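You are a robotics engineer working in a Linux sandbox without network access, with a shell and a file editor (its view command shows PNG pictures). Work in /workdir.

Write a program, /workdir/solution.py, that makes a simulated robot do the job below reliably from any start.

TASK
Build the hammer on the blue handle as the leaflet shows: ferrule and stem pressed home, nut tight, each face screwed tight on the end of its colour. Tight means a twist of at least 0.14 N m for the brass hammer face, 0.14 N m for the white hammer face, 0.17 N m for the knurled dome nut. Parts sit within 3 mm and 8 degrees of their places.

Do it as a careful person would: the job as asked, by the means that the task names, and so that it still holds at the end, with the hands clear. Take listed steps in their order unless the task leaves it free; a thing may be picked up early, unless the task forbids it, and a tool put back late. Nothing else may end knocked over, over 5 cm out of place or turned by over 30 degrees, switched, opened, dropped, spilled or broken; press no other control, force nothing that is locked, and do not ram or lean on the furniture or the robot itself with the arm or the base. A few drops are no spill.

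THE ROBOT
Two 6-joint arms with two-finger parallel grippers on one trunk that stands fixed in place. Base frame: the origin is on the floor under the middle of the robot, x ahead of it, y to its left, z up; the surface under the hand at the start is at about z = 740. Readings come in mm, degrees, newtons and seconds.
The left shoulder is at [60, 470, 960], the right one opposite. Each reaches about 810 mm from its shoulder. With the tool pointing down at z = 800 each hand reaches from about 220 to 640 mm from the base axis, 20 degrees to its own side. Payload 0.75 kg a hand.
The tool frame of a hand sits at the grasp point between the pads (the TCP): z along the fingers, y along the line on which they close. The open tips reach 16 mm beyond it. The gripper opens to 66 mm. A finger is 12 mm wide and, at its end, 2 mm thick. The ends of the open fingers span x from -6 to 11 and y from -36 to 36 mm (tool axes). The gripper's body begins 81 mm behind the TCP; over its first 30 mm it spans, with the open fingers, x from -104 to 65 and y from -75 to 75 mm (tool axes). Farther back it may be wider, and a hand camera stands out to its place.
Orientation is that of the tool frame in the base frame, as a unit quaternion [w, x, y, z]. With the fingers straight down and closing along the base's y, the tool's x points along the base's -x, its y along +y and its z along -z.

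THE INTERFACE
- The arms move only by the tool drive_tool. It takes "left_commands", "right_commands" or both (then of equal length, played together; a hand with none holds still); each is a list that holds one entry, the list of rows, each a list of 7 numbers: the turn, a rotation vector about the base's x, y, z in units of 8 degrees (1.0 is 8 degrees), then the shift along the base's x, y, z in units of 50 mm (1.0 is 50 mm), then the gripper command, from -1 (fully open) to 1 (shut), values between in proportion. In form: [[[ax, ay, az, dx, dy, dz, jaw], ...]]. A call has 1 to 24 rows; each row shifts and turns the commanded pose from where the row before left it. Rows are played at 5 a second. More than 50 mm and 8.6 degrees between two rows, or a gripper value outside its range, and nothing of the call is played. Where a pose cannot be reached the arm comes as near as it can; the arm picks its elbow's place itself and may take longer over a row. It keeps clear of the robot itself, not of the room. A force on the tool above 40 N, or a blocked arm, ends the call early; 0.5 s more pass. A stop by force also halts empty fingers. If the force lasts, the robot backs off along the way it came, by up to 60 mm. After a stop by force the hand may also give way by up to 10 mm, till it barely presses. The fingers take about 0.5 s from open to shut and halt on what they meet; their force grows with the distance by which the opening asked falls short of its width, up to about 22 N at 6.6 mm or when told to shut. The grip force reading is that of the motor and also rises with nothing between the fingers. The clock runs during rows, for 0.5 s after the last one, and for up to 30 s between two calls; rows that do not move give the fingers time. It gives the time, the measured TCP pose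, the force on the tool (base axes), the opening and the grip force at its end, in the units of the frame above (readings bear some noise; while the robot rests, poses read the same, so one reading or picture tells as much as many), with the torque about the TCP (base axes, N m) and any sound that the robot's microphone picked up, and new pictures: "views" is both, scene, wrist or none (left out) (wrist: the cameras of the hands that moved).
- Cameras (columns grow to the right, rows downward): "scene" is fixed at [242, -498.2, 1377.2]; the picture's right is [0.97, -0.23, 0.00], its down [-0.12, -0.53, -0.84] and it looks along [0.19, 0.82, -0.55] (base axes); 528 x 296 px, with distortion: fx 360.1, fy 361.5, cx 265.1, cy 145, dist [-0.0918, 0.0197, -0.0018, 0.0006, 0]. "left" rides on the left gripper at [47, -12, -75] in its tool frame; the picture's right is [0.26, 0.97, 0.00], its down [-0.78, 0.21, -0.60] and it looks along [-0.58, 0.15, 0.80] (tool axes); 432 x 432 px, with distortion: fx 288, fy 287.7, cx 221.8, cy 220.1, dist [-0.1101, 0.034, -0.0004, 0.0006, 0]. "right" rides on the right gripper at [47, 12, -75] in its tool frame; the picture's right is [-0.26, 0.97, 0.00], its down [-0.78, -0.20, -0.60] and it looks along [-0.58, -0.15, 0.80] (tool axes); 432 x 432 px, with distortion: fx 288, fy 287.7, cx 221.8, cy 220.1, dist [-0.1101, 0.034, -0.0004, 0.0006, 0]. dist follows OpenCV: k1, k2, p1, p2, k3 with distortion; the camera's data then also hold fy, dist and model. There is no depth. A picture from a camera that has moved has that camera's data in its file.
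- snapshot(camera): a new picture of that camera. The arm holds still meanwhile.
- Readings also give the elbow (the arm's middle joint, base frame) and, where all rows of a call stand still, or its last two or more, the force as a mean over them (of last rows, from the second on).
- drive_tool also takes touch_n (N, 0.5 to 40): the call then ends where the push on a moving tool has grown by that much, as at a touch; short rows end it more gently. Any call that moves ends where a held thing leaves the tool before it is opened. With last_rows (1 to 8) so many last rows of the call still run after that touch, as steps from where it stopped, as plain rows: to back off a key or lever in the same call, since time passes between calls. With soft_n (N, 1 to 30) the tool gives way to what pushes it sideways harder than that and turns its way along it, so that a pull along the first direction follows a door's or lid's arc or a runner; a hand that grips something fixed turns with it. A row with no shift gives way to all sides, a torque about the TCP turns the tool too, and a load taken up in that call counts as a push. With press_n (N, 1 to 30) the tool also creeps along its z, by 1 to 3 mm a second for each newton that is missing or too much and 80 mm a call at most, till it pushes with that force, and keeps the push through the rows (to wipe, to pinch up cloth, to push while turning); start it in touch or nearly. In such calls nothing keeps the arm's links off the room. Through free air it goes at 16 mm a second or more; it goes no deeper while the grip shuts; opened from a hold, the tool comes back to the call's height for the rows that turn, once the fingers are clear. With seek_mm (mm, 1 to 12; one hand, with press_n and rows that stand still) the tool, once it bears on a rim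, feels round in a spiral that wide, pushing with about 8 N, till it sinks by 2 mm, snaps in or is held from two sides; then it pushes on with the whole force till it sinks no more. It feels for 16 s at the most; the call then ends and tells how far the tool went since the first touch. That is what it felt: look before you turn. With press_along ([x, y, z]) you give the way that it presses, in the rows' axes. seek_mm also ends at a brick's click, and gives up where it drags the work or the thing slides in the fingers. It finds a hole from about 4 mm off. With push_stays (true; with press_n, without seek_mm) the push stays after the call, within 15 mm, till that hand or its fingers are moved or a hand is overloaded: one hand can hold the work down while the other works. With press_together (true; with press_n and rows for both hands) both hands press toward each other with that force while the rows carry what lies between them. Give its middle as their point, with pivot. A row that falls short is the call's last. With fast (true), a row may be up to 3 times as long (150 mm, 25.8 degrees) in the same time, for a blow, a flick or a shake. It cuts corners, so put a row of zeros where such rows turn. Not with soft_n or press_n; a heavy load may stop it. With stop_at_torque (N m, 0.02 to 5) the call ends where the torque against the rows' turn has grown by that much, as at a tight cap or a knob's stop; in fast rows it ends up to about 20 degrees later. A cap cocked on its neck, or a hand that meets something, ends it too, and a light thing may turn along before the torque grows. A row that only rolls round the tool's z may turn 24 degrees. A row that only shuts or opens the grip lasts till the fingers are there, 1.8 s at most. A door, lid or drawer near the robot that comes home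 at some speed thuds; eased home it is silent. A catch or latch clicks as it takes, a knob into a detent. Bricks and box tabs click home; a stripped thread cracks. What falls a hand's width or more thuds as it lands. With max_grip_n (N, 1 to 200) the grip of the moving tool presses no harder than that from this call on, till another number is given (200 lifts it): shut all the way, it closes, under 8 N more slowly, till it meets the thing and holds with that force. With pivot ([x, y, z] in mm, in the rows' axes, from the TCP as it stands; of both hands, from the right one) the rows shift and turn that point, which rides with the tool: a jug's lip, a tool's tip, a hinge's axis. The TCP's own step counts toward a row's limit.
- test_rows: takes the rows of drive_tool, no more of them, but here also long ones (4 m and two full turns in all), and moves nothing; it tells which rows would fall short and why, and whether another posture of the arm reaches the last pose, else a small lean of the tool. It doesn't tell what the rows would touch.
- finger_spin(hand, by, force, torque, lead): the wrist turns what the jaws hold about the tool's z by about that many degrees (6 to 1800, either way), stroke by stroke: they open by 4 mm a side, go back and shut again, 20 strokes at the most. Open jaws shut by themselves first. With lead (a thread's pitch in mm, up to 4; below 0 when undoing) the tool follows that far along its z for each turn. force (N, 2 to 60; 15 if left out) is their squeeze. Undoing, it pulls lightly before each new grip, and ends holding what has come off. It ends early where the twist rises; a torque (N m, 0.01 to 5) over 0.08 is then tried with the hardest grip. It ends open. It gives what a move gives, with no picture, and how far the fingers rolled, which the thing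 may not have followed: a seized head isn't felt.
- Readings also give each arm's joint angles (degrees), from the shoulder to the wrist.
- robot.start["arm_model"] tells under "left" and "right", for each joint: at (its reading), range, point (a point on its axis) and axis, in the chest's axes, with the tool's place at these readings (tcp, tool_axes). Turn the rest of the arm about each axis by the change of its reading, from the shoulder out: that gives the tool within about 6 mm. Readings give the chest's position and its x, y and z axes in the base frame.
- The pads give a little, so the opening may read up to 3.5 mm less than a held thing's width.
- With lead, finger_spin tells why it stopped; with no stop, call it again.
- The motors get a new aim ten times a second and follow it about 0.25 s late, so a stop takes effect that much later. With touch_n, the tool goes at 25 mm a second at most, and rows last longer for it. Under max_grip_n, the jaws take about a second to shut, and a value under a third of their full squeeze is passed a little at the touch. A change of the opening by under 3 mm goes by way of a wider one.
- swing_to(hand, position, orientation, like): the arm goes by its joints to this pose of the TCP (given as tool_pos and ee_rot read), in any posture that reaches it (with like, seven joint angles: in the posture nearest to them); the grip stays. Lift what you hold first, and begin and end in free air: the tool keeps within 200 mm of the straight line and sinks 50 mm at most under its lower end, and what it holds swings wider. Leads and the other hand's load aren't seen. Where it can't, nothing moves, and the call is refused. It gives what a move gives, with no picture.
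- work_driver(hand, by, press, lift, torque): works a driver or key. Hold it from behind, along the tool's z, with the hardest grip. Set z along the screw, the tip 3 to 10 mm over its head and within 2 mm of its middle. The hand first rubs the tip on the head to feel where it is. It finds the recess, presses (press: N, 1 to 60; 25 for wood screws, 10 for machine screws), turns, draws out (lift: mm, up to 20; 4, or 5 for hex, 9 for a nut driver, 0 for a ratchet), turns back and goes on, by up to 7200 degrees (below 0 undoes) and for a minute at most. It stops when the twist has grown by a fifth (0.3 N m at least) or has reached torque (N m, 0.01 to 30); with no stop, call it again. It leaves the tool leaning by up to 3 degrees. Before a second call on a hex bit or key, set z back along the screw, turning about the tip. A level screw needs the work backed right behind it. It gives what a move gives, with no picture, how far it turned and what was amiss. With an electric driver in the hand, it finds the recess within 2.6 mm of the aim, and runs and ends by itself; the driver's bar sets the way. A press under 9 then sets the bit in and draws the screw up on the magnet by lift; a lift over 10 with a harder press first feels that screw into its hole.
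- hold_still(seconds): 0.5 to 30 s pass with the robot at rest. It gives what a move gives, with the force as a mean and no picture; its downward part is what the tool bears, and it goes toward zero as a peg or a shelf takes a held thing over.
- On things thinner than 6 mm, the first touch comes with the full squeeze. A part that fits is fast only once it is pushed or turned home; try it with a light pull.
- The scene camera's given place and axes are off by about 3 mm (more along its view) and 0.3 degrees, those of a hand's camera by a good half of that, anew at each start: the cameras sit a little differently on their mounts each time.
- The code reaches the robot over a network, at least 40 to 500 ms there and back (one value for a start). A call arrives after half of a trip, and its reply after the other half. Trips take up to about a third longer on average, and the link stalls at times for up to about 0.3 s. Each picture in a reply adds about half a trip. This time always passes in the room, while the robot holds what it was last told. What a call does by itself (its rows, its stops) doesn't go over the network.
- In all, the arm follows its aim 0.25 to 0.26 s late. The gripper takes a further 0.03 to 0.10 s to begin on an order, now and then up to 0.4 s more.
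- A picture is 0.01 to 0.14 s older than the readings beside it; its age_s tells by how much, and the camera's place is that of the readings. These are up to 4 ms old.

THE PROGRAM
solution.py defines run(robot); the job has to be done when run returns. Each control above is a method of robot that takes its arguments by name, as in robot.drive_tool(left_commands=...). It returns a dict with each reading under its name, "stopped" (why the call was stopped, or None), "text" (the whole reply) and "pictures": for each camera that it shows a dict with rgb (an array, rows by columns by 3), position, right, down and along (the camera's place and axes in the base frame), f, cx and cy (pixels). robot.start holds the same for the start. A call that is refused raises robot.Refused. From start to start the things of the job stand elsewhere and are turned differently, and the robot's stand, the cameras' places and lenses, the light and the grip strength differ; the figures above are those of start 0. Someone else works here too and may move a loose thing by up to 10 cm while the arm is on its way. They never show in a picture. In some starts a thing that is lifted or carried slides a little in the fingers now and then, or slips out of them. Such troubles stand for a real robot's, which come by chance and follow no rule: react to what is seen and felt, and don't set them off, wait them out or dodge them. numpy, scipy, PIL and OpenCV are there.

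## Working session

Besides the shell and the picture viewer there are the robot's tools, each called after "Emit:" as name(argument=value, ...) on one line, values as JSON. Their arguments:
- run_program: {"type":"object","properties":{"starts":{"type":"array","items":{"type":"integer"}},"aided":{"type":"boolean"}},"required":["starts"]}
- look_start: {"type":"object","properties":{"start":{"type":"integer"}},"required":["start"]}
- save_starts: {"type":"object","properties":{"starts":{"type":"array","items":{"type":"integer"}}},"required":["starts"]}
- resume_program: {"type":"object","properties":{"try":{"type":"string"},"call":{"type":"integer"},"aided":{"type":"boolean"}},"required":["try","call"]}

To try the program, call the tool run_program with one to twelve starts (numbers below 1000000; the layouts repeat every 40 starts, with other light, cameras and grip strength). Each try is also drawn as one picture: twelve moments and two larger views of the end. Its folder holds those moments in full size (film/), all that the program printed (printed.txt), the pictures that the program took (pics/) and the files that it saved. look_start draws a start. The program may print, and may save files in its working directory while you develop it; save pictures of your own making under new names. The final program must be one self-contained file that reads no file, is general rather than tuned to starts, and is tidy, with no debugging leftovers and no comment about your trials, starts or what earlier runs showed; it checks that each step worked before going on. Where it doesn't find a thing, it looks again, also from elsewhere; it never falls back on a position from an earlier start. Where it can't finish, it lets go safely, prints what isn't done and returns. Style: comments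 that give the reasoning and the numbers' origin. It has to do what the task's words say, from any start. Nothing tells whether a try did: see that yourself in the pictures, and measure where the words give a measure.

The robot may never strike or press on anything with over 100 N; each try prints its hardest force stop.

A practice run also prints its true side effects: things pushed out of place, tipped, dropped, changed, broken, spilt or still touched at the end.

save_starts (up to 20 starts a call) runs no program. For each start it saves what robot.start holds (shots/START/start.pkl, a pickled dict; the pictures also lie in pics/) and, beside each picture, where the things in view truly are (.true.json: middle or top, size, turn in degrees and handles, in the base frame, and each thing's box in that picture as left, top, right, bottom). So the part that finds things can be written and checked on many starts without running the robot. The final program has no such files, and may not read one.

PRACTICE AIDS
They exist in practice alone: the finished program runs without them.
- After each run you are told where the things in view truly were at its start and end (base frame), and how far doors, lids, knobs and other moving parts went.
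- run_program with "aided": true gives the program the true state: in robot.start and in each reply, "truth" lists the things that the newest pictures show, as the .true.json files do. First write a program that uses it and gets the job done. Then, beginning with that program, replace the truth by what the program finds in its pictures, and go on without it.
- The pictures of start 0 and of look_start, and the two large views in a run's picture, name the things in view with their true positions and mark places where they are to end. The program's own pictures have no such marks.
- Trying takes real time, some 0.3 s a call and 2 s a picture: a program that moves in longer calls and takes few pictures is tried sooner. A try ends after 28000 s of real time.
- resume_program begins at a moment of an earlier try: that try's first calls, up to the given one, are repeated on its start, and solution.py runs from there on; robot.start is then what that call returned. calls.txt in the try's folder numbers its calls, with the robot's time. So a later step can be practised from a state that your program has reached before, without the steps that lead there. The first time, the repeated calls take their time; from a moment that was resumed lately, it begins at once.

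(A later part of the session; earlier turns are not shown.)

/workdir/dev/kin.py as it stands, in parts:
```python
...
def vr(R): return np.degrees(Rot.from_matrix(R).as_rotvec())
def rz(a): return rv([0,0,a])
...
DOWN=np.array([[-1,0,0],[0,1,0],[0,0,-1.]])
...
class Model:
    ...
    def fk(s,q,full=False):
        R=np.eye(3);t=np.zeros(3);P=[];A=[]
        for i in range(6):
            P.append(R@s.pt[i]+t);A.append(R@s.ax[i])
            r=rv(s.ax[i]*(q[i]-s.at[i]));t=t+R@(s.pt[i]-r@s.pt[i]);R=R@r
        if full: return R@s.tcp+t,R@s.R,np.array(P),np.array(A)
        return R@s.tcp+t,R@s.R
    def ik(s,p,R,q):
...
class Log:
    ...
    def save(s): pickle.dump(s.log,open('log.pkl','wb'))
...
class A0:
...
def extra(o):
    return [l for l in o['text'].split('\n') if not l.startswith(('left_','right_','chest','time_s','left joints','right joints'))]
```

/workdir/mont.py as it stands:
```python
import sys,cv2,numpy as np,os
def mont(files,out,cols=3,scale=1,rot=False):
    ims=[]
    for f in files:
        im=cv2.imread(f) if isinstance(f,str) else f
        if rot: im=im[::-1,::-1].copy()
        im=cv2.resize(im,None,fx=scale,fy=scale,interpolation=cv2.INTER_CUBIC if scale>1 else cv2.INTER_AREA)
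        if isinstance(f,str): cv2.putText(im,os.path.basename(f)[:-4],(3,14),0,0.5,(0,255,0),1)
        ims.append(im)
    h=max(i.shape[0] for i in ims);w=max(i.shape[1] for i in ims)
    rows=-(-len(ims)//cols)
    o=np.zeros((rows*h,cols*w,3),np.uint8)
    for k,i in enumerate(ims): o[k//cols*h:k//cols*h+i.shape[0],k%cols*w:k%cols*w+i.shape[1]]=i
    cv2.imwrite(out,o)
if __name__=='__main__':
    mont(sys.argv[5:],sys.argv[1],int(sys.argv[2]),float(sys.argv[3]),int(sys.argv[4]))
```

Emit:
run_program(starts=[0,2,13,15], aided=true)

```text
start 0: the program ran to its end; ended at 229 s after 69 calls; force stops 0; side effects: none; picture: runs/005_start0/film.png
truly, at the start (base frame, mm): copper neck sleeve middle [576.0, 296.0, 771.0], turned -90.0 degrees; black hammer head middle [527.0, 20.0, 775.0], turned 107.0 degrees; hammer ferrule middle [368.0, 256.0, 760.0], turned 151.0 degrees; steel hammer stem middle [400.0, 416.0, 792.0], turned 1.0 degrees; knurled dome nut middle [457.0, 253.0, 763.0], turned -106.0 degrees; brass hammer face middle [370.0, 327.0, 763.0], turned 31.0 degrees; white hammer face middle [455.0, -12.0, 763.0], turned -172.0 degrees; drilled hammer handle middle [485.0, 155.0, 833.0], turned -90.0 degrees; orange tin lid middle [400.0, -148.0, 747.0], turned -90.0 degrees; steel holding block middle [485.0, 155.0, 772.0], turned -90.0 degrees; hammer parts board middle [475.0, 155.0, 761.0], turned -90.0 degrees; orange tin lid middle [490.0, -148.0, 747.0], turned -90.0 degrees; small wax tin middle [400.0, -235.0, 758.0], turned -90.0 degrees; polish bottle middle [400.0, -315.0, 783.0], turned -90.0 degrees; yellow duster middle [442.0, 587.0, 761.0], its own corners [[488.0, 479.0, 741.0], [482.0, 558.0, 741.0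], [391.0, 676.0, 743.0], [440.0, 496.0, 750.0]], 19% lying open
truly, at the end (base frame, mm): copper neck sleeve middle [576.0, 296.0, 771.0], turned -90.0 degrees; black hammer head middle [527.0, 20.0, 775.0], turned 107.0 degrees; hammer ferrule middle [368.0, 256.0, 760.0], turned 151.0 degrees; steel hammer stem middle [400.0, 416.0, 792.0], turned 1.0 degrees; knurled dome nut middle [457.0, 253.0, 763.0], turned -106.0 degrees; brass hammer face middle [370.0, 327.0, 763.0], turned 31.0 degrees; white hammer face middle [455.0, -12.0, 763.0], turned -172.0 degrees; polish bottle middle [400.0, -315.0, 783.0], turned -90.0 degrees; polish bottle middle [490.0, -315.0, 783.0], turned -90.0 degrees; small wax tin middle [400.0, -235.0, 758.0], turned -90.0 degrees; drilled hammer handle middle [485.0, 155.0, 833.0], turned -90.0 degrees; yellow duster middle [442.0, 587.0, 761.0], its own corners [[488.0, 479.0, 741.0], [482.0, 558.0, 741.0], [391.0, 676.0, 743.0], [440.0, 496.0, 750.0]], 19% lying open; small wax tin middle [490.0, -235.0, 758.0], turned -90.0 degrees; orange tin lid middle [400.0, -148.0, 747.0], turned -90.0 degrees; steel holding block middle [485.0, 155.0, 772.0], turned -90.0 degrees; hammer parts board middle [475.0, 155.0, 761.0], turned -90.0 degrees
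[] [ 0.38 -2.26  4.9   0.39 -5.53 -0.28]
[] [ 0.58 -4.02  5.42 -0.69 -5.46  1.52]
[] [ 0.77 -2.14  4.63 -1.5  -5.33  1.09]
[] [ 1.16 -0.52  2.35 -5.75 -2.93  5.9 ]

start 2: the program ran to its end; ended at 244 s after 70 calls; force stops 0; side effects: none; picture: runs/005_start2/film.png
truly, at the start (base frame, mm): copper neck sleeve middle [466.0, 262.0, 771.0], turned -143.0 degrees; black hammer head middle [427.0, -80.0, 775.0], turned 112.0 degrees; hammer ferrule middle [469.0, 73.0, 760.0], turned -103.0 degrees; steel hammer stem middle [242.0, -19.0, 794.0], turned -98.0 degrees; knurled dome nut middle [464.0, -143.0, 763.0], turned -8.0 degrees; brass hammer face middle [380.0, -103.0, 763.0], turned -15.0 degrees; white hammer face middle [269.0, 95.0, 763.0], turned -51.0 degrees; drilled hammer handle middle [385.0, 55.0, 833.0], turned -90.0 degrees; steel holding block middle [385.0, 55.0, 772.0], turned -90.0 degrees; orange tin lid middle [300.0, -248.0, 747.0], turned -90.0 degrees; orange tin lid middle [390.0, -248.0, 747.0], turned -90.0 degrees; hammer parts board middle [375.0, 55.0, 761.0], turned -90.0 degrees; yellow duster middle [343.0, 487.0, 761.0], its own corners [[388.0, 379.0, 741.0], [382.0, 458.0, 741.0], [291.0, 576.0, 743.0], [341.0, 396.0, 750.0]], 19% lying open; small wax tin middle [300.0, -335.0, 758.0], turned -90.0 degrees; small wax tin middle [390.0, -335.0, 758.0], turned -90.0 degrees; pink cloth middle [586.0, 434.0, 764.0], its own corners [[591.0, 541.0, 741.0], [580.0, 447.0, 741.0], [524.0, 396.0, 782.0], [570.0, 500.0, 751.0]], 23% lying open
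truly, at the end (base frame, mm): copper neck sleeve middle [466.0, 262.0, 771.0], turned -143.0 degrees; black hammer head middle [427.0, -80.0, 775.0], turned 112.0 degrees; hammer ferrule middle [469.0, 73.0, 760.0], turned -103.0 degrees; steel hammer stem middle [242.0, -19.0, 794.0], turned -98.0 degrees; knurled dome nut middle [464.0, -143.0, 763.0], turned -8.0 degrees; brass hammer face middle [380.0, -103.0, 763.0], turned -15.0 degrees; white hammer face middle [269.0, 95.0, 763.0], turned -51.0 degrees; polish bottle middle [300.0, -415.0, 783.0], turned -90.0 degrees; polish bottle middle [390.0, -415.0, 783.0], turned -90.0 degrees; small wax tin middle [300.0, -335.0, 758.0], turned -90.0 degrees; small wax tin middle [390.0, -335.0, 758.0], turned -90.0 degrees; orange tin lid middle [300.0, -248.0, 747.0], turned -90.0 degrees; orange tin lid middle [390.0, -248.0, 747.0], turned -90.0 degrees; yellow duster middle [343.0, 487.0, 761.0], its own corners [[388.0, 379.0, 741.0], [382.0, 458.0, 741.0], [291.0, 576.0, 743.0], [341.0, 396.0, 750.0]], 19% lying open; brown polish stand middle [490.0, -356.0, 755.0], turned -90.0 degrees; drilled hammer handle middle [385.0, 55.0, 833.0], turned -90.0 degrees
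runk or arm so far: 33 N', 'stops so far: 1'] [ 0.71 -1.27  1.04 -1.61 -1.32  1.23]
['hardest press of base, trunk or arm so far: 33 N', 'stops so far: 1'] [ 1.28 -0.49  0.86 -2.74 -2.03  3.42]
['hardest press of base, trunk or arm so far: 33 N', 'stops so far: 1'] [ 0.79 -0.23  0.03 -1.39 -1.25  0.87]
['hardest press of base, trunk or arm so far: 33 N', 'stops so far: 1'] [ 0.95 -1.15  0.91 -2.97 -1.01  2.61]
['hardest press of base, trunk or arm so far: 33 N', 'stops so far: 1'] [ 0.52  0.09  0.4  -0.4  -0.6   0.38]
['hardest press of base, trunk or arm so far: 33 N', 'stops so far: 1']
['hardest press of base, trunk or arm so far: 33 N', 'stops so far: 1'] [ 0.77  0.5  -1.81 -1.4   0.48  0.88]
['hardest press of base, trunk or arm so far: 33 N', 'stops so far: 1'] [ 0.64 -0.81 -0.43 -1.24  0.14  0.97]
['hardest press of base, trunk or arm so far: 33 N', 'stops so far: 1'] [ 1.03  0.59  0.48 -2.32  0.36  3.42]
['hardest press of base, trunk or arm so far: 33 N', 'stops so far: 1']
['hardest press of base, trunk or arm so far: 33 N', 'stops so far: 1'] [ 0.09  0.62 -0.23 -0.44 -0.39  0.86]
['hardest press of base, trunk or arm so far: 33 N', 'stops so far: 1'] [ 0.42  0.94 -1.3   0.    0.37  0.35]
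['hardest press of base, trunk or arm so far: 33 N', 'stops so far: 1'] [-0.16 -0.53 -0.09  0.47  0.2   0.26]
['hardest press of base, trunk or arm so far: 33 N', 'stops so far: 1'] [-0.35 -0.06  0.37  1.6   0.22 -1.36]
['hardest press of base, trunk or arm so far: 33 N', 'stops so far: 1'] [ 0.21  1.   -1.5   0.35  0.57  0.16]
['hardest press of base, trunk or arm so far: 33 N', 'stops so far: 1'] [-0.17 -0.18 -0.41  1.23  0.32 -1.09]
['hardest press of base, trunk or arm so far: 33 N', 'stops so far: 1'] [ 0.13 -0.57 -0.66  1.07  0.18 -0.73]
['hardest press of base, trunk or arm so far: 33 N', 'stops so far: 1'] [-0.41 -0.38  0.15  5.48 -1.23 -5.54]
['hardest press of base, trunk or arm so far: 33 N', 'stops so far: 1'] [-0.57 -0.35 -0.02  1.03 -0.8   0.58]
['hardest press of base, trunk or arm so far: 33 N', 'stops so far: 1'] [-0.59 -0.78  0.54  2.   -1.52 -1.38]
['hardest press of base, trunk or arm so far: 33 N', 'stops so far: 1'] [-0.35 -0.35  1.37  2.38 -2.23 -2.18]
['hardest press of base, trunk or arm so far: 33 N', 'stops so far: 1'] [-0.49 -0.07  0.07  0.29 -1.59 -0.75]
['hardest press of base, trunk or arm so far: 33 N', 'stops so far: 1']
['hardest press of base, trunk or arm so far: 33 N', 'stops so far: 1'] [ 0.95  0.05 -0.07 -1.3  -0.64  1.25]

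start 13: the program ran to its end; ended at 231 s after 68 calls; force stops 0; side effects: none; picture: runs/005_start13/film.png
truly, at the start (base frame, mm): copper neck sleeve middle [499.0, 224.0, 771.0], turned 168.0 degrees; black hammer head middle [477.0, -30.0, 775.0], turned 108.0 degrees; hammer ferrule middle [354.0, 102.0, 760.0], turned -64.0 degrees; steel hammer stem middle [411.0, 300.0, 806.0], turned 119.0 degrees; knurled dome nut middle [317.0, 33.0, 763.0], turned -126.0 degrees; brass hammer face middle [443.0, 213.0, 763.0], turned 145.0 degrees; white hammer face middle [348.0, -59.0, 763.0], turned 50.0 degrees; drilled hammer handle middle [435.0, 105.0, 833.0], turned -90.0 degrees; orange tin lid middle [350.0, -198.0, 747.0], turned -90.0 degrees; orange tin lid middle [440.0, -198.0, 747.0], turned -90.0 degrees; steel holding block middle [435.0, 105.0, 772.0], turned -90.0 degrees; hammer parts board middle [425.0, 105.0, 761.0], turned -90.0 degrees; small wax tin middle [350.0, -285.0, 758.0], turned -90.0 degrees; yellow duster middle [393.0, 537.0, 761.0], its own corners [[438.0, 429.0, 741.0], [432.0, 508.0, 741.0], [341.0, 626.0, 743.0], [391.0, 446.0, 750.0]], 19% lying open; small wax tin middle [440.0, -285.0, 758.0], turned -90.0 degrees; pink cloth middle [636.0, 484.0, 764.0], its own corners [[641.0, 591.0, 741.0], [630.0, 497.0, 741.0], [574.0, 446.0, 782.0], [620.0, 550.0, 751.0]], 23% lying open
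truly, at the end (base frame, mm): copper neck sleeve middle [499.0, 224.0, 771.0], turned 168.0 degrees; black hammer head middle [477.0, -30.0, 775.0], turned 108.0 degrees; hammer ferrule middle [354.0, 102.0, 760.0], turned -64.0 degrees; steel hammer stem middle [411.0, 300.0, 806.0], turned 119.0 degrees; knurled dome nut middle [317.0, 33.0, 763.0], turned -126.0 degrees; brass hammer face middle [443.0, 213.0, 763.0], turned 145.0 degrees; white hammer face middle [348.0, -59.0, 763.0], turned 50.0 degrees; polish bottle middle [350.0, -365.0, 783.0], turned -90.0 degrees; polish bottle middle [440.0, -365.0, 783.0], turned -90.0 degrees; small wax tin middle [350.0, -285.0, 758.0], turned -90.0 degrees; small wax tin middle [440.0, -285.0, 758.0], turned -90.0 degrees; yellow duster middle [393.0, 537.0, 761.0], its own corners [[438.0, 429.0, 741.0], [432.0, 508.0, 741.0], [341.0, 626.0, 743.0], [391.0, 446.0, 750.0]], 19% lying open; orange tin lid middle [350.0, -198.0, 747.0], turned -90.0 degrees; orange tin lid middle [440.0, -198.0, 747.0], turned -90.0 degrees; drilled hammer handle middle [435.0, 105.0, 833.0], turned -90.0 degrees; brown polish stand middle [540.0, -306.0, 755.0], turned -90.0 degrees

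start 15: the program ran to its end; ended at 218 s after 68 calls; force stops 0; side effects: none; picture: runs/005_start15/film.png
truly, at the start (base frame, mm): copper neck sleeve middle [356.0, -131.0, 771.0], turned -81.0 degrees; black hammer head middle [527.0, -80.0, 775.0], turned 105.0 degrees; hammer ferrule middle [453.0, 249.0, 760.0], turned -77.0 degrees; steel hammer stem middle [488.0, 138.0, 806.0], turned -17.0 degrees; knurled dome nut middle [407.0, 172.0, 763.0], turned -125.0 degrees; brass hammer face middle [505.0, -212.0, 754.0], turned -27.0 degrees; white hammer face middle [512.0, -153.0, 763.0], turned 1.0 degrees; drilled hammer handle middle [485.0, 55.0, 833.0], turned -90.0 degrees; orange tin lid middle [400.0, -248.0, 747.0], turned -90.0 degrees; steel holding block middle [485.0, 55.0, 772.0], turned -90.0 degrees; hammer parts board middle [475.0, 55.0, 761.0], turned -90.0 degrees; orange tin lid middle [474.0, -251.0, 747.0], turned -95.0 degrees; small wax tin middle [400.0, -335.0, 758.0], turned -90.0 degrees; small wax tin middle [490.0, -335.0, 758.0], turned -90.0 degrees; polish bottle middle [400.0, -415.0, 783.0], turned -90.0 degrees
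truly, at the end (base frame, mm): copper neck sleeve middle [356.0, -131.0, 771.0], turned -81.0 degrees; black hammer head middle [527.0, -80.0, 775.0], turned 105.0 degrees; hammer ferrule middle [453.0, 249.0, 760.0], turned -77.0 degrees; steel hammer stem middle [488.0, 138.0, 806.0], turned -17.0 degrees; knurled dome nut middle [407.0, 172.0, 763.0], turned -125.0 degrees; brass hammer face middle [505.0, -212.0, 754.0], turned -27.0 degrees; white hammer face middle [512.0, -153.0, 763.0], turned 1.0 degrees; polish bottle middle [400.0, -415.0, 783.0], turned -90.0 degrees; small wax tin middle [400.0, -335.0, 758.0], turned -90.0 degrees; polish bottle middle [490.0, -415.0, 783.0], turned -90.0 degrees; yellow duster middle [443.0, 487.0, 761.0], its own corners [[488.0, 379.0, 741.0], [482.0, 458.0, 741.0], [391.0, 576.0, 743.0], [441.0, 396.0, 750.0]], 19% lying open; orange tin lid middle [400.0, -248.0, 747.0], turned -90.0 degrees; small wax tin middle [490.0, -335.0, 758.0], turned -90.0 degrees; orange tin lid middle [474.0, -251.0, 747.0], turned -95.0 degrees; brown polish stand middle [590.0, -356.0, 755.0], turned -90.0 degrees; drilled hammer handle middle [485.0, 55.0, 833.0], turned -90.0 degrees
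```

```bash
ls /workdir/runs
```

```text
003_start0
004_start0
005_start0
005_start13
005_start15
005_start2
```

```bash
cd /workdir; cat > t.py <<'E'
import sys;sys.path.insert(0,'dev')
from kin import *
from mont import mont
L=pickle.load(open('runs/005_start2/log.pkl','rb'))
for i,(n,k,o) in enumerate(L):
    if o['stopped']:
        print(i,o['stopped'],extra(o),o['time_s']);
        for oo in (L[i-1][2],o): print([(kk,oo[kk]) for kk in oo if 'tool_pos' in kk or 'elbow' in kk or 'joint ang' in kk])
L=pickle.load(open('runs/005_start15/log.pkl','rb'))
ims=[p['rgb'][:,:,::-1] for n,k,o in L[1:] for p in o.get('pictures',{}).values()]
mont(ims[1::5],'v/a.png',4,1)
E
python3 t.py
```

```text
19 stopped in row 10 (left hand): the arm was blocked (upper arm on something outside); the commanded pose is now the measured one ['the left upper arm leant on something, up to 37 N', 'hardest press of base, trunk or arm so far: 33 N', 'stops so far: 1', 'stopped in row 10 (left hand): the arm was blocked (upper arm on something outside); the commanded pose is now the measured one'] 64.8
[('left_tool_pos', [177.5, 140.8, 1078.9]), ('left_joint angles', [81.0, -16.2, 0.0, 108.2, -20.5, 67.5, 19.8]), ('left_elbow', [56.0, 495.9, 1265.1]), ('right_tool_pos', [298.9, -381.3, 1024.6]), ('right_joint angles', [19.3, -25.9, 0.0, 122.5, 1.5, 73.5, -1.6]), ('right_elbow', [-12.8, -496.0, 1256.1])]
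[('left_tool_pos', [197.2, 267.9, 1049.6]), ('left_joint angles', [50.0, -36.4, 0.0, 127.1, 7.6, 67.8, 21.5]), ('left_elbow', [-24.1, 570.0, 1237.0]), ('right_tool_pos', [298.9, -381.2, 1024.7]), ('right_joint angles', [19.3, -25.9, 0.0, 122.5, 1.5, 73.5, -1.6]), ('right_elbow', [-12.8, -496.0, 1256.1])]
```

View /workdir/v/a.png

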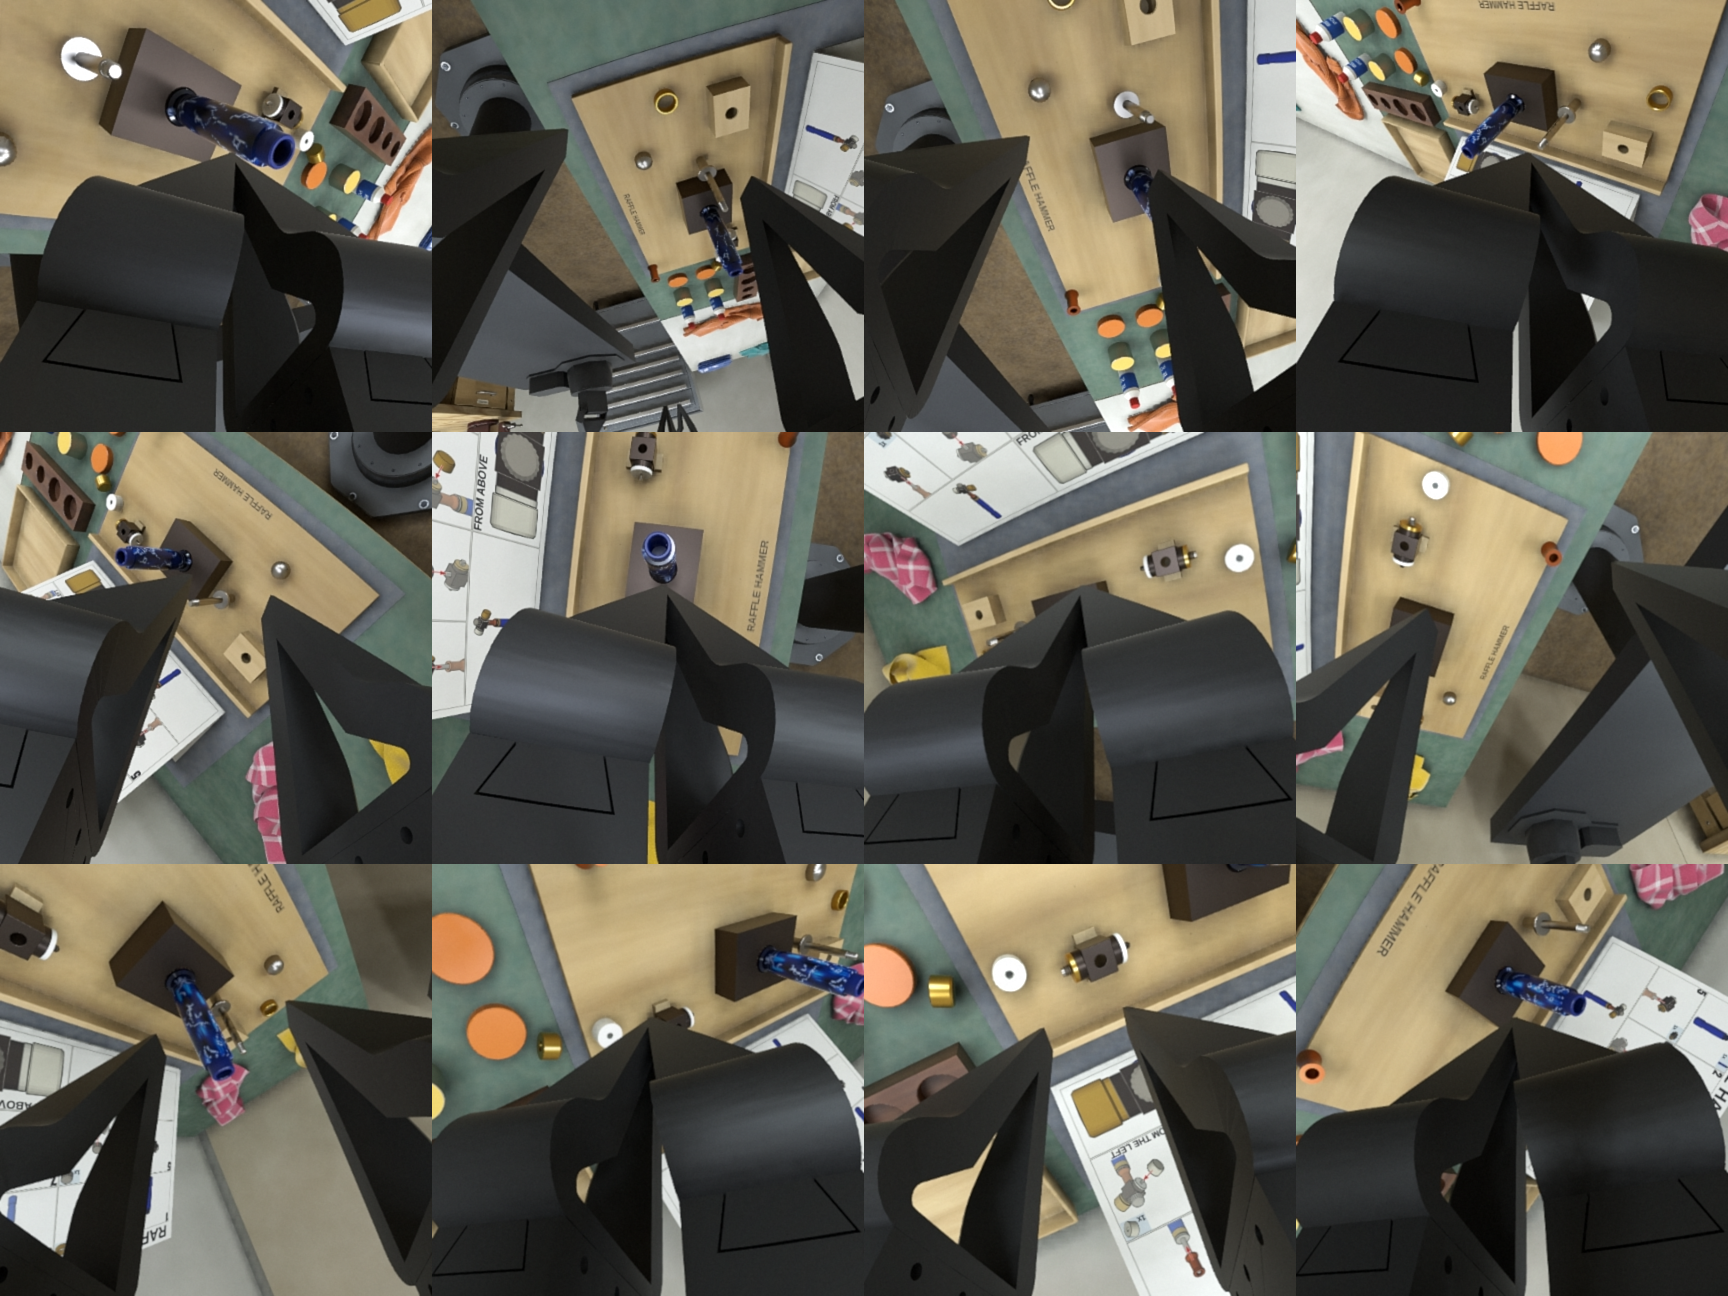

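View /workdir/runs/005_start2/film.png

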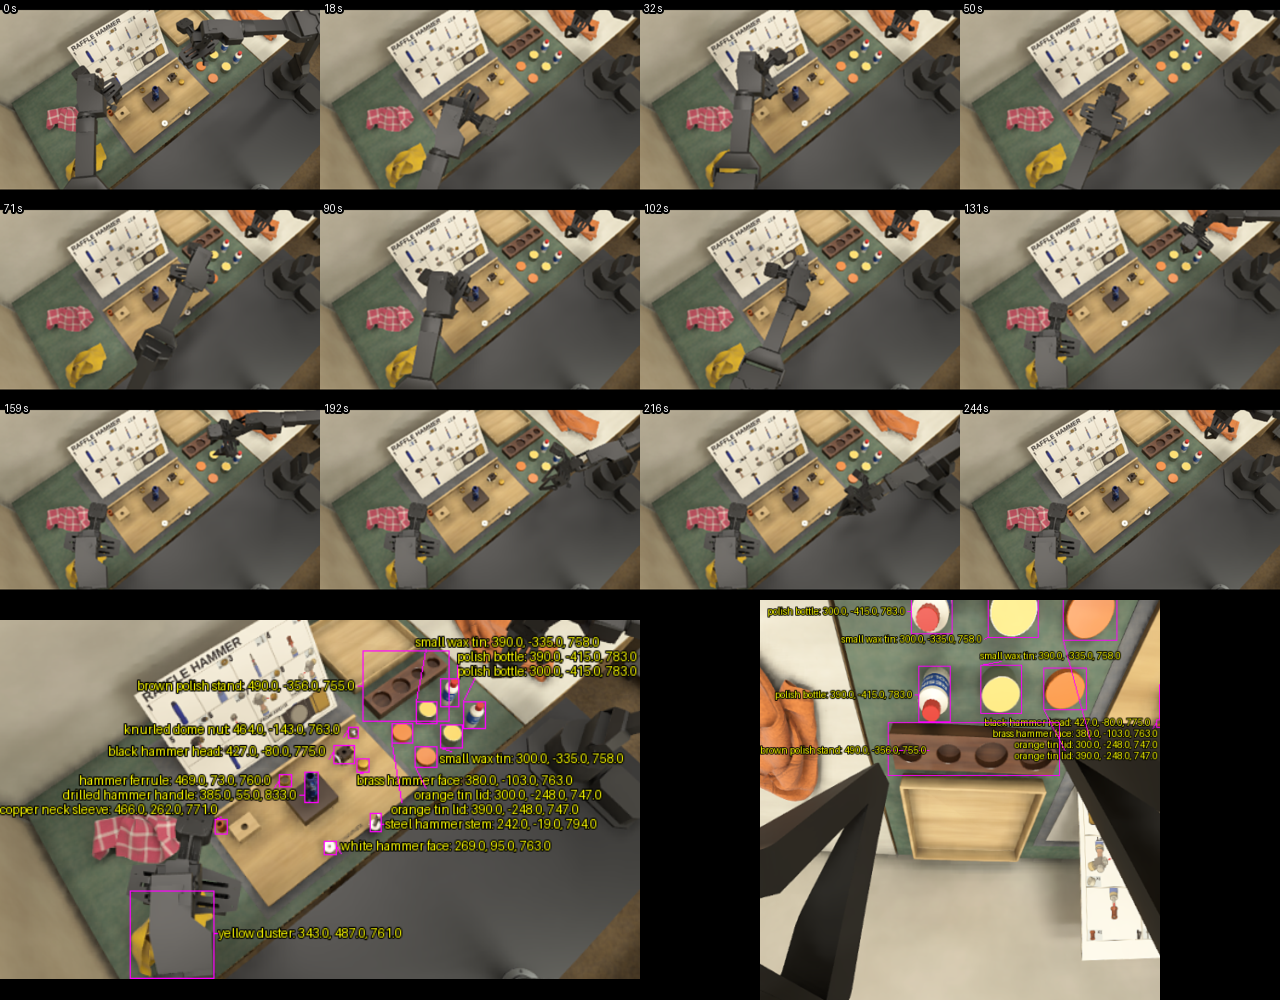

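```bash
cd /workdir
cat >> dev/kin.py <<'E'
def jgo(a,q,**k):
    rob=a.rob
    q0=getattr(a,'qc',a.q); q=np.array(q,float); n=int(max(abs(q-q0)/[4,4,4,5,5,6]))+1
    rows=[]
    for i in range(1,n+1):
        p,R=a.m.fk(q0+(q-q0)*i/n); d=p-a.cp; w=vr(R@a.cR.T); m=int(max(np.linalg.norm(d)/48,np.linalg.norm(w)/8.3))+1
        rows+=[[*map(float,w/m/8),*map(float,d/m/50),a.jaw]]*m; a.cp,a.cR=p,R
    rows+=[[0,0,0,0,0,0,a.jaw]]*4
    while len(rows)>24:
        o=rob.drive_tool(**{a.h+'_commands':[rows[:20]]});rows=rows[20:]
        if o['stopped']: print(extra(o))
    o=rob.drive_tool(**{a.h+'_commands':[rows]},**k);a.qc=q
    if o['stopped'] or abs(q-a.q).max()>7: print(extra(o),q-a.q)
def pgo(a,p,R,**k):
    q,e=a.m.ik(np.array(p,float),R,getattr(a,'qc',a.q))
    if e>0.1: print('ik',p,e,q)
    jgo(a,q,**k)
def zx(z,x):
    z=np.array(z,float);z/=np.linalg.norm(z);x=np.array(x,float);x-=z*(x@z);x/=np.linalg.norm(x);return np.c_[x,np.cross(z,x),z]
E
cat > dev/e3.py <<'E'
def run(robot):
    rob=Log(robot)
    try: main(rob)
    finally: rob.save()
def main(rob):
    L=A0(rob,'left');R=A0(rob,'right')
    pgo(R,[450,-250,1100],zx([1,0,-0.4],[0,0,-1]))
    pgo(L,[450,250,1100],zx([1,0,-0.4],[0,0,-1]))
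    for a in(L,R):
        for w in [66,56,46,36,28,22,16,10,0]:
            a.jaw=1-w/33;jgo(a,a.qc,views='wrist')
        a.jaw=-1
    jgo(L,[20,0,100,0,50,0])
    pgo(R,[300,-50,1100],zx([-0.3,1,-0.4],[0,0,-1]),views='wrist')
    jgo(R,[20,0,100,0,50,0])
    pgo(L,[300,50,1100],zx([-0.3,-1,-0.4],[0,0,-1]),views='wrist')
    for r in [-135,-90,-45,0,45,90,135]:
        pgo(L,[330,200,1020],rz(-90)@DOWN@rz(r-45) if 1 else 0)
        pgo(R,[340,-30,1075],zx([0,1,-0.3],[0,0,-1]),views='wrist')
    L.jaw=0.15
    for r in [135,45]:
        pgo(L,[330,200,1020],rz(-90)@DOWN@rz(r-45))
        pgo(R,[340,-30,1075],zx([0,1,-0.3],[0,0,-1]),views='wrist')
E
cat dev/kin.py dev/e3.py > solution.py
```

```text
(no output)
```

Emit:
run_program(starts=[2], aided=true)

```text
start 2: the program ran to its end; ended at 122 s after 46 calls; force stops 0; side effects: none; picture: runs/006_start2/film.png
truly, at the start (base frame, mm): copper neck sleeve middle [466.0, 262.0, 771.0], turned -143.0 degrees; black hammer head middle [427.0, -80.0, 775.0], turned 112.0 degrees; hammer ferrule middle [469.0, 73.0, 760.0], turned -103.0 degrees; steel hammer stem middle [242.0, -19.0, 794.0], turned -98.0 degrees; knurled dome nut middle [464.0, -143.0, 763.0], turned -8.0 degrees; brass hammer face middle [380.0, -103.0, 763.0], turned -15.0 degrees; white hammer face middle [269.0, 95.0, 763.0], turned -51.0 degrees; drilled hammer handle middle [385.0, 55.0, 833.0], turned -90.0 degrees; steel holding block middle [385.0, 55.0, 772.0], turned -90.0 degrees; orange tin lid middle [300.0, -248.0, 747.0], turned -90.0 degrees; orange tin lid middle [390.0, -248.0, 747.0], turned -90.0 degrees; hammer parts board middle [375.0, 55.0, 761.0], turned -90.0 degrees; yellow duster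 middle [343.0, 487.0, 761.0], its own corners [[388.0, 379.0, 741.0], [382.0, 458.0, 741.0], [291.0, 576.0, 743.0], [341.0, 396.0, 750.0]], 19% lying open; small wax tin middle [300.0, -335.0, 758.0], turned -90.0 degrees; small wax tin middle [390.0, -335.0, 758.0], turned -90.0 degrees; pink cloth middle [586.0, 434.0, 764.0], its own corners [[591.0, 541.0, 741.0], [580.0, 447.0, 741.0], [524.0, 396.0, 782.0], [570.0, 500.0, 751.0]], 23% lying open
truly, at the end (base frame, mm): copper neck sleeve middle [466.0, 262.0, 771.0], turned -143.0 degrees; black hammer head middle [427.0, -80.0, 775.0], turned 112.0 degrees; steel hammer stem middle [242.0, -19.0, 794.0], turned -98.0 degrees; knurled dome nut middle [464.0, -143.0, 763.0], turned -8.0 degrees; brass hammer face middle [380.0, -103.0, 763.0], turned -15.0 degrees; white hammer face middle [269.0, 95.0, 763.0], turned -51.0 degrees; drilled hammer handle middle [385.0, 55.0, 833.0], turned -90.0 degrees; steel holding block middle [385.0, 55.0, 772.0], turned -90.0 degrees; hammer parts board middle [375.0, 55.0, 761.0], turned -90.0 degrees; yellow duster middle [343.0, 487.0, 761.0], its own corners [[388.0, 379.0, 741.0], [382.0, 458.0, 741.0], [291.0, 576.0, 743.0], [341.0, 396.0, 750.0]], 19% lying open; hammer leaflet middle [656.0, 40.0, 875.0], turned -91.0 degrees; pink cloth middle [586.0, 434.0, 764.0], its own corners [[591.0, 541.0, 741.0], [580.0, 447.0, 741.0], [524.0, 396.0, 782.0], [570.0, 500.0, 751.0]], 23% lying open
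["right hand out of reach, approached as far as the arm can: row 1 (row 1: the arm can't take that pose from this posture; short by 16.0 mm and 5.0 degrees)"] [ -8.2  -3.9   0.5  90.7  52.5 -80.7]
ik [330, 200, 1020] 150.13225732161618 [  45.01    4.69   91.9     0.04   83.37 -175.  ]
[] [  -3.69  -34.97   47.24  140.03  112.55 -151.36]
ik [330, 200, 1020] 285.09394000839507 [  45.02    4.71   91.88    0.05   83.41 -175.  ]
[] [  -3.79  -35.07   47.44  140.03  112.55 -151.26]
ik [330, 200, 1020] 420.01276990149535 [  45.05    4.73   91.85    0.04   83.45 -175.  ]
[] [  -3.79  -35.07   47.44  139.93  112.55 -151.26]
[] [  -3.79  -35.17   47.64  139.73  112.55 -151.06]
[] [  -3.79  -35.27   47.74  139.73  112.65 -151.16]
[] [  -3.89  -35.27   47.74  139.73  112.75 -151.26]
[] [  -3.89  -35.27   47.74  139.73  112.75 -151.16]
[] [  -3.89  -35.37   47.74  139.73  112.75 -151.16]
[] [  -2.19  -35.37   47.74  139.63  112.15 -150.96]
```

```bash
cd /workdir; cat > t.py <<'E'
import sys;sys.path.insert(0,'dev')
from kin import *
from mont import mont
L=pickle.load(open('runs/006_start2/log.pkl','rb'))
ims=[((p['rgb'][:,:,::-1]/255)**0.6*255).astype(np.uint8) for n,k,o in L[1:] for p in o.get('pictures',{}).values()]
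mont(ims[18:]+[ims[4]],'v/a.png',4,1,True)
E
python3 t.py
```

```text
(no output)
```

View /workdir/v/a.png

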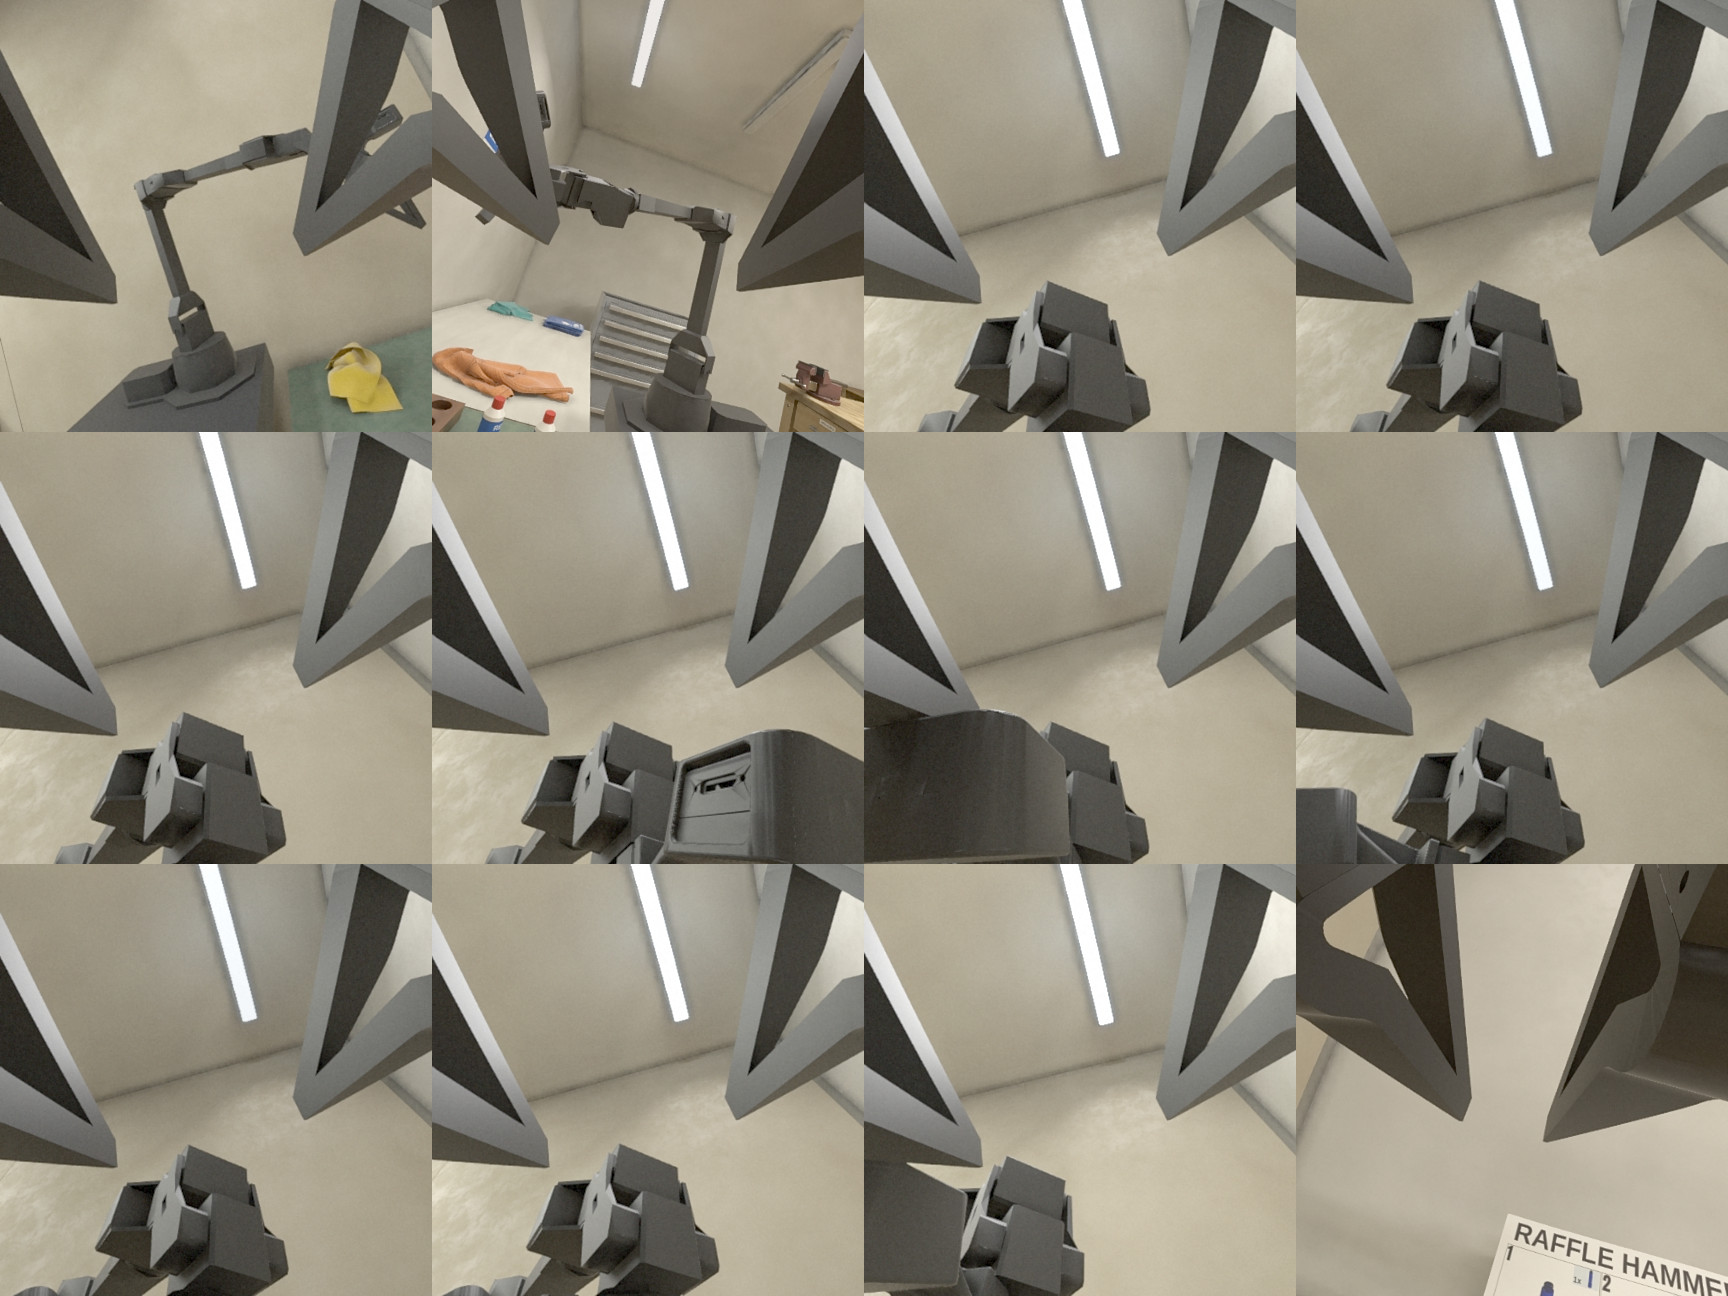

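```bash
cd /workdir
cat > t.py <<'E'
import sys;sys.path.insert(0,'dev')
from kin import *
from mont import mont
L=pickle.load(open('runs/006_start2/log.pkl','rb'))
D=[(o,c,p) for n,k,o in L[1:] for c,p in o.get('pictures',{}).items()]
ims=[]
for i in [2,4,6,8]:
    o,c,p=D[i];print(o[c+'_gripper_width'])
    im=cv2.resize(((p['rgb'][:,:,::-1]/255)**0.5*255).astype(np.uint8),None,fx=2,fy=2,interpolation=cv2.INTER_CUBIC)[240:]
    for x in range(0,432,50):
        for y in range(150,432,50):
            cv2.circle(im,(2*x,2*y-240),2,(0,0,255),-1)
    ims.append(im)
mont(ims,'v/a.png',2,1)
E
python3 t.py
cat > dev/e3.py <<'E'
def run(robot):
    rob=Log(robot)
    try: main(rob)
    finally: rob.save()
def main(rob):
    L=A0(rob,'left');R=A0(rob,'right')
    jgo(R,[20,0,100,0,50,0])
    pgo(L,[400,100,1000],DOWN)
    for v in [[0.5,1,-2],[-0.5,1,-1],[-0.5,1,-0.45]]: pgo(R,[470,-70,1045],zx(v,[0,0,-1]))
    print(R.q)
    for r in [-150,-105,-60,-15,30,75,120]:
        q=L.qc.copy();q[5]=r+5;L.jaw=0.15 if r>0 else -1;jgo(L,q)
        jgo(R,R.qc,views='wrist')
E
cat dev/kin.py dev/e3.py > solution.py
```

```text
46.1
28.0
16.0
0.0
```

View /workdir/v/a.png

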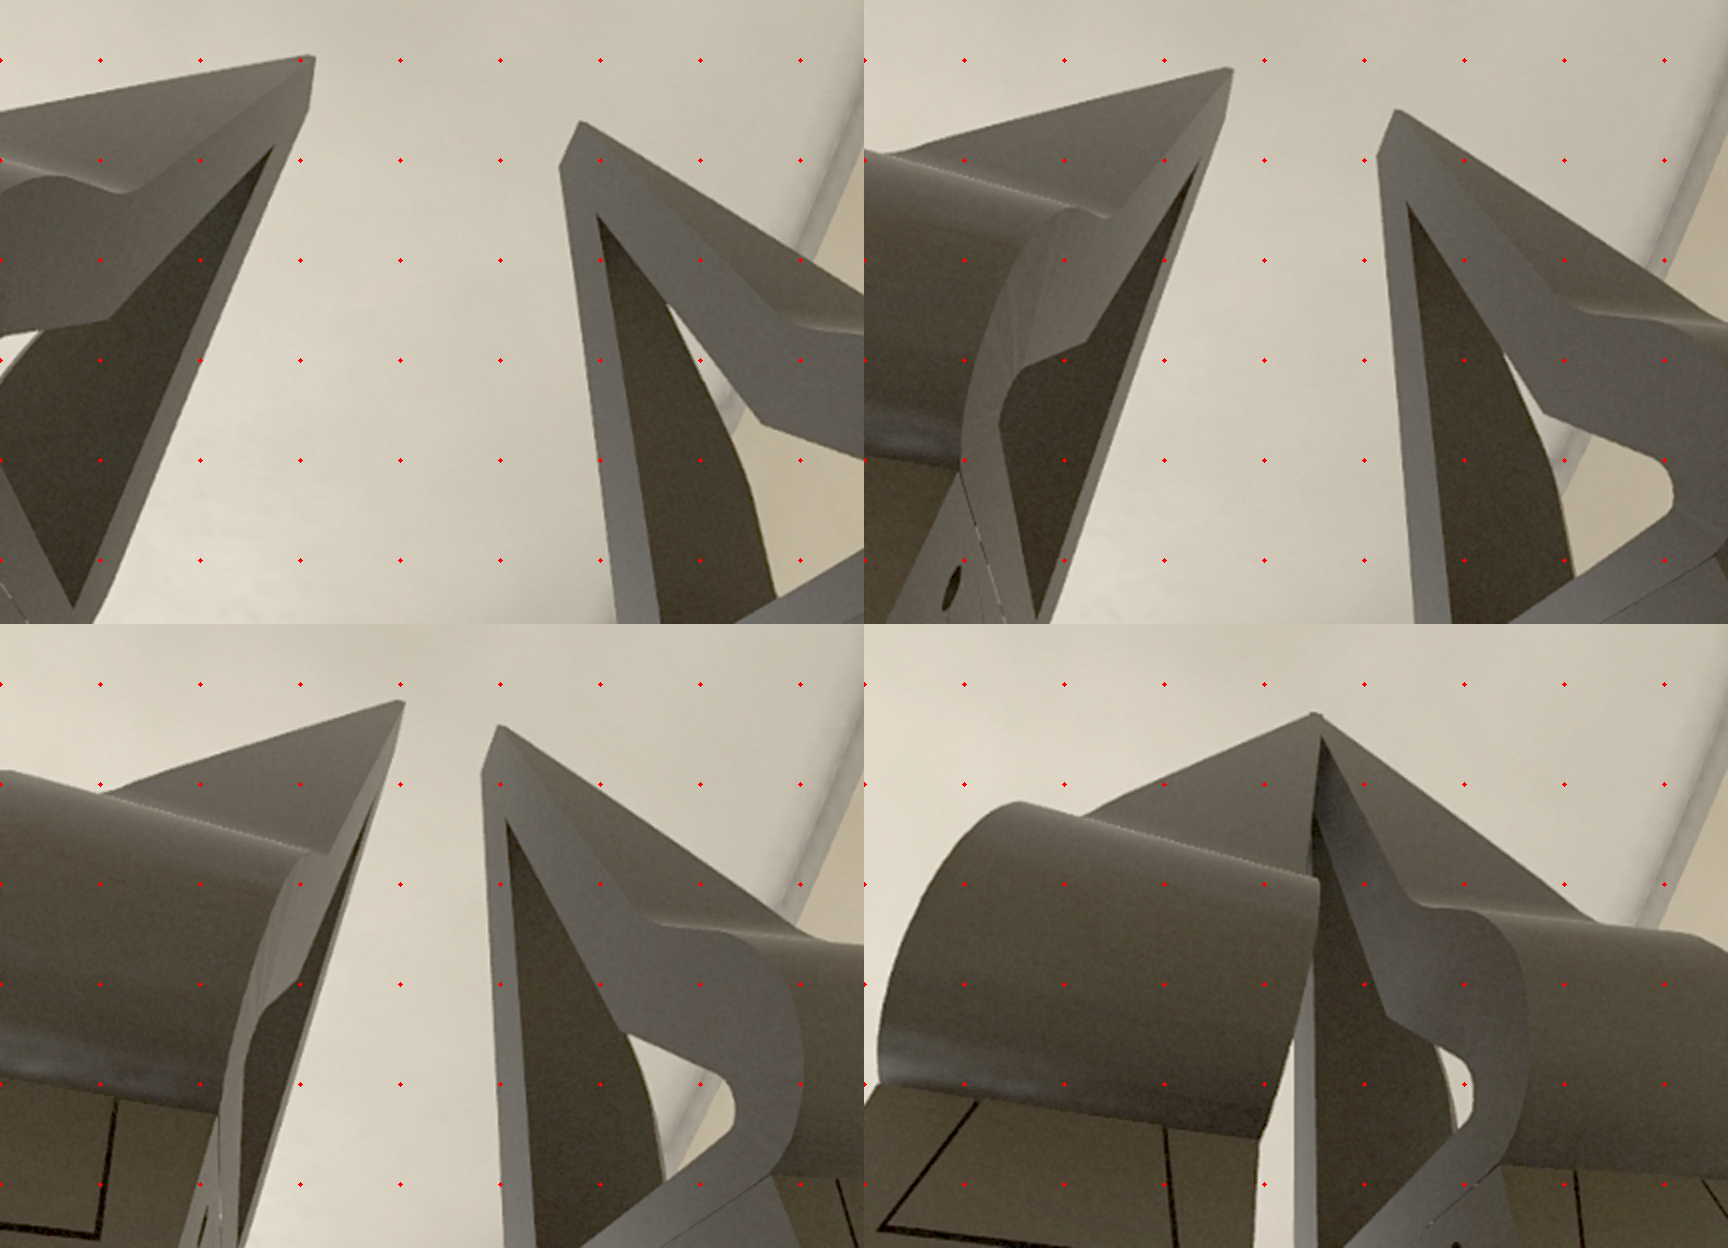

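Emit:
run_program(starts=[0], aided=true)

```text
start 0: the program ran to its end; ended at 57 s after 20 calls; force stops 0; side effects: none; picture: runs/007_start0/film.png
truly, at the start (base frame, mm): copper neck sleeve middle [576.0, 296.0, 771.0], turned -90.0 degrees; black hammer head middle [527.0, 20.0, 775.0], turned 107.0 degrees; hammer ferrule middle [368.0, 256.0, 760.0], turned 151.0 degrees; steel hammer stem middle [400.0, 416.0, 792.0], turned 1.0 degrees; knurled dome nut middle [457.0, 253.0, 763.0], turned -106.0 degrees; brass hammer face middle [370.0, 327.0, 763.0], turned 31.0 degrees; white hammer face middle [455.0, -12.0, 763.0], turned -172.0 degrees; drilled hammer handle middle [485.0, 155.0, 833.0], turned -90.0 degrees; orange tin lid middle [400.0, -148.0, 747.0], turned -90.0 degrees; steel holding block middle [485.0, 155.0, 772.0], turned -90.0 degrees; hammer parts board middle [475.0, 155.0, 761.0], turned -90.0 degrees; orange tin lid middle [490.0, -148.0, 747.0], turned -90.0 degrees; small wax tin middle [400.0, -235.0, 758.0], turned -90.0 degrees; polish bottle middle [400.0, -315.0, 783.0], turned -90.0 degrees; yellow duster middle [442.0, 587.0, 761.0], its own corners [[488.0, 479.0, 741.0], [482.0, 558.0, 741.0], [391.0, 676.0, 743.0], [440.0, 496.0, 750.0]], 19% lying open
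truly, at the end (base frame, mm): copper neck sleeve middle [576.0, 296.0, 771.0], turned -90.0 degrees; black hammer head middle [527.0, 20.0, 775.0], turned 107.0 degrees; hammer ferrule middle [368.0, 256.0, 760.0], turned 151.0 degrees; steel hammer stem middle [400.0, 416.0, 792.0], turned 1.0 degrees; knurled dome nut middle [457.0, 253.0, 763.0], turned -106.0 degrees; brass hammer face middle [370.0, 327.0, 763.0], turned 31.0 degrees; drilled hammer handle middle [485.0, 155.0, 833.0], turned -90.0 degrees; steel holding block middle [485.0, 155.0, 772.0], turned -90.0 degrees; hammer parts board middle [475.0, 155.0, 761.0], turned -90.0 degrees; hammer leaflet middle [719.0, 146.0, 875.0], turned -90.0 degrees; brown polish stand middle [590.0, -256.0, 755.0], turned -90.0 degrees
[ 25.5  45.3  48.4  67.9  92.1 -91.8]
```

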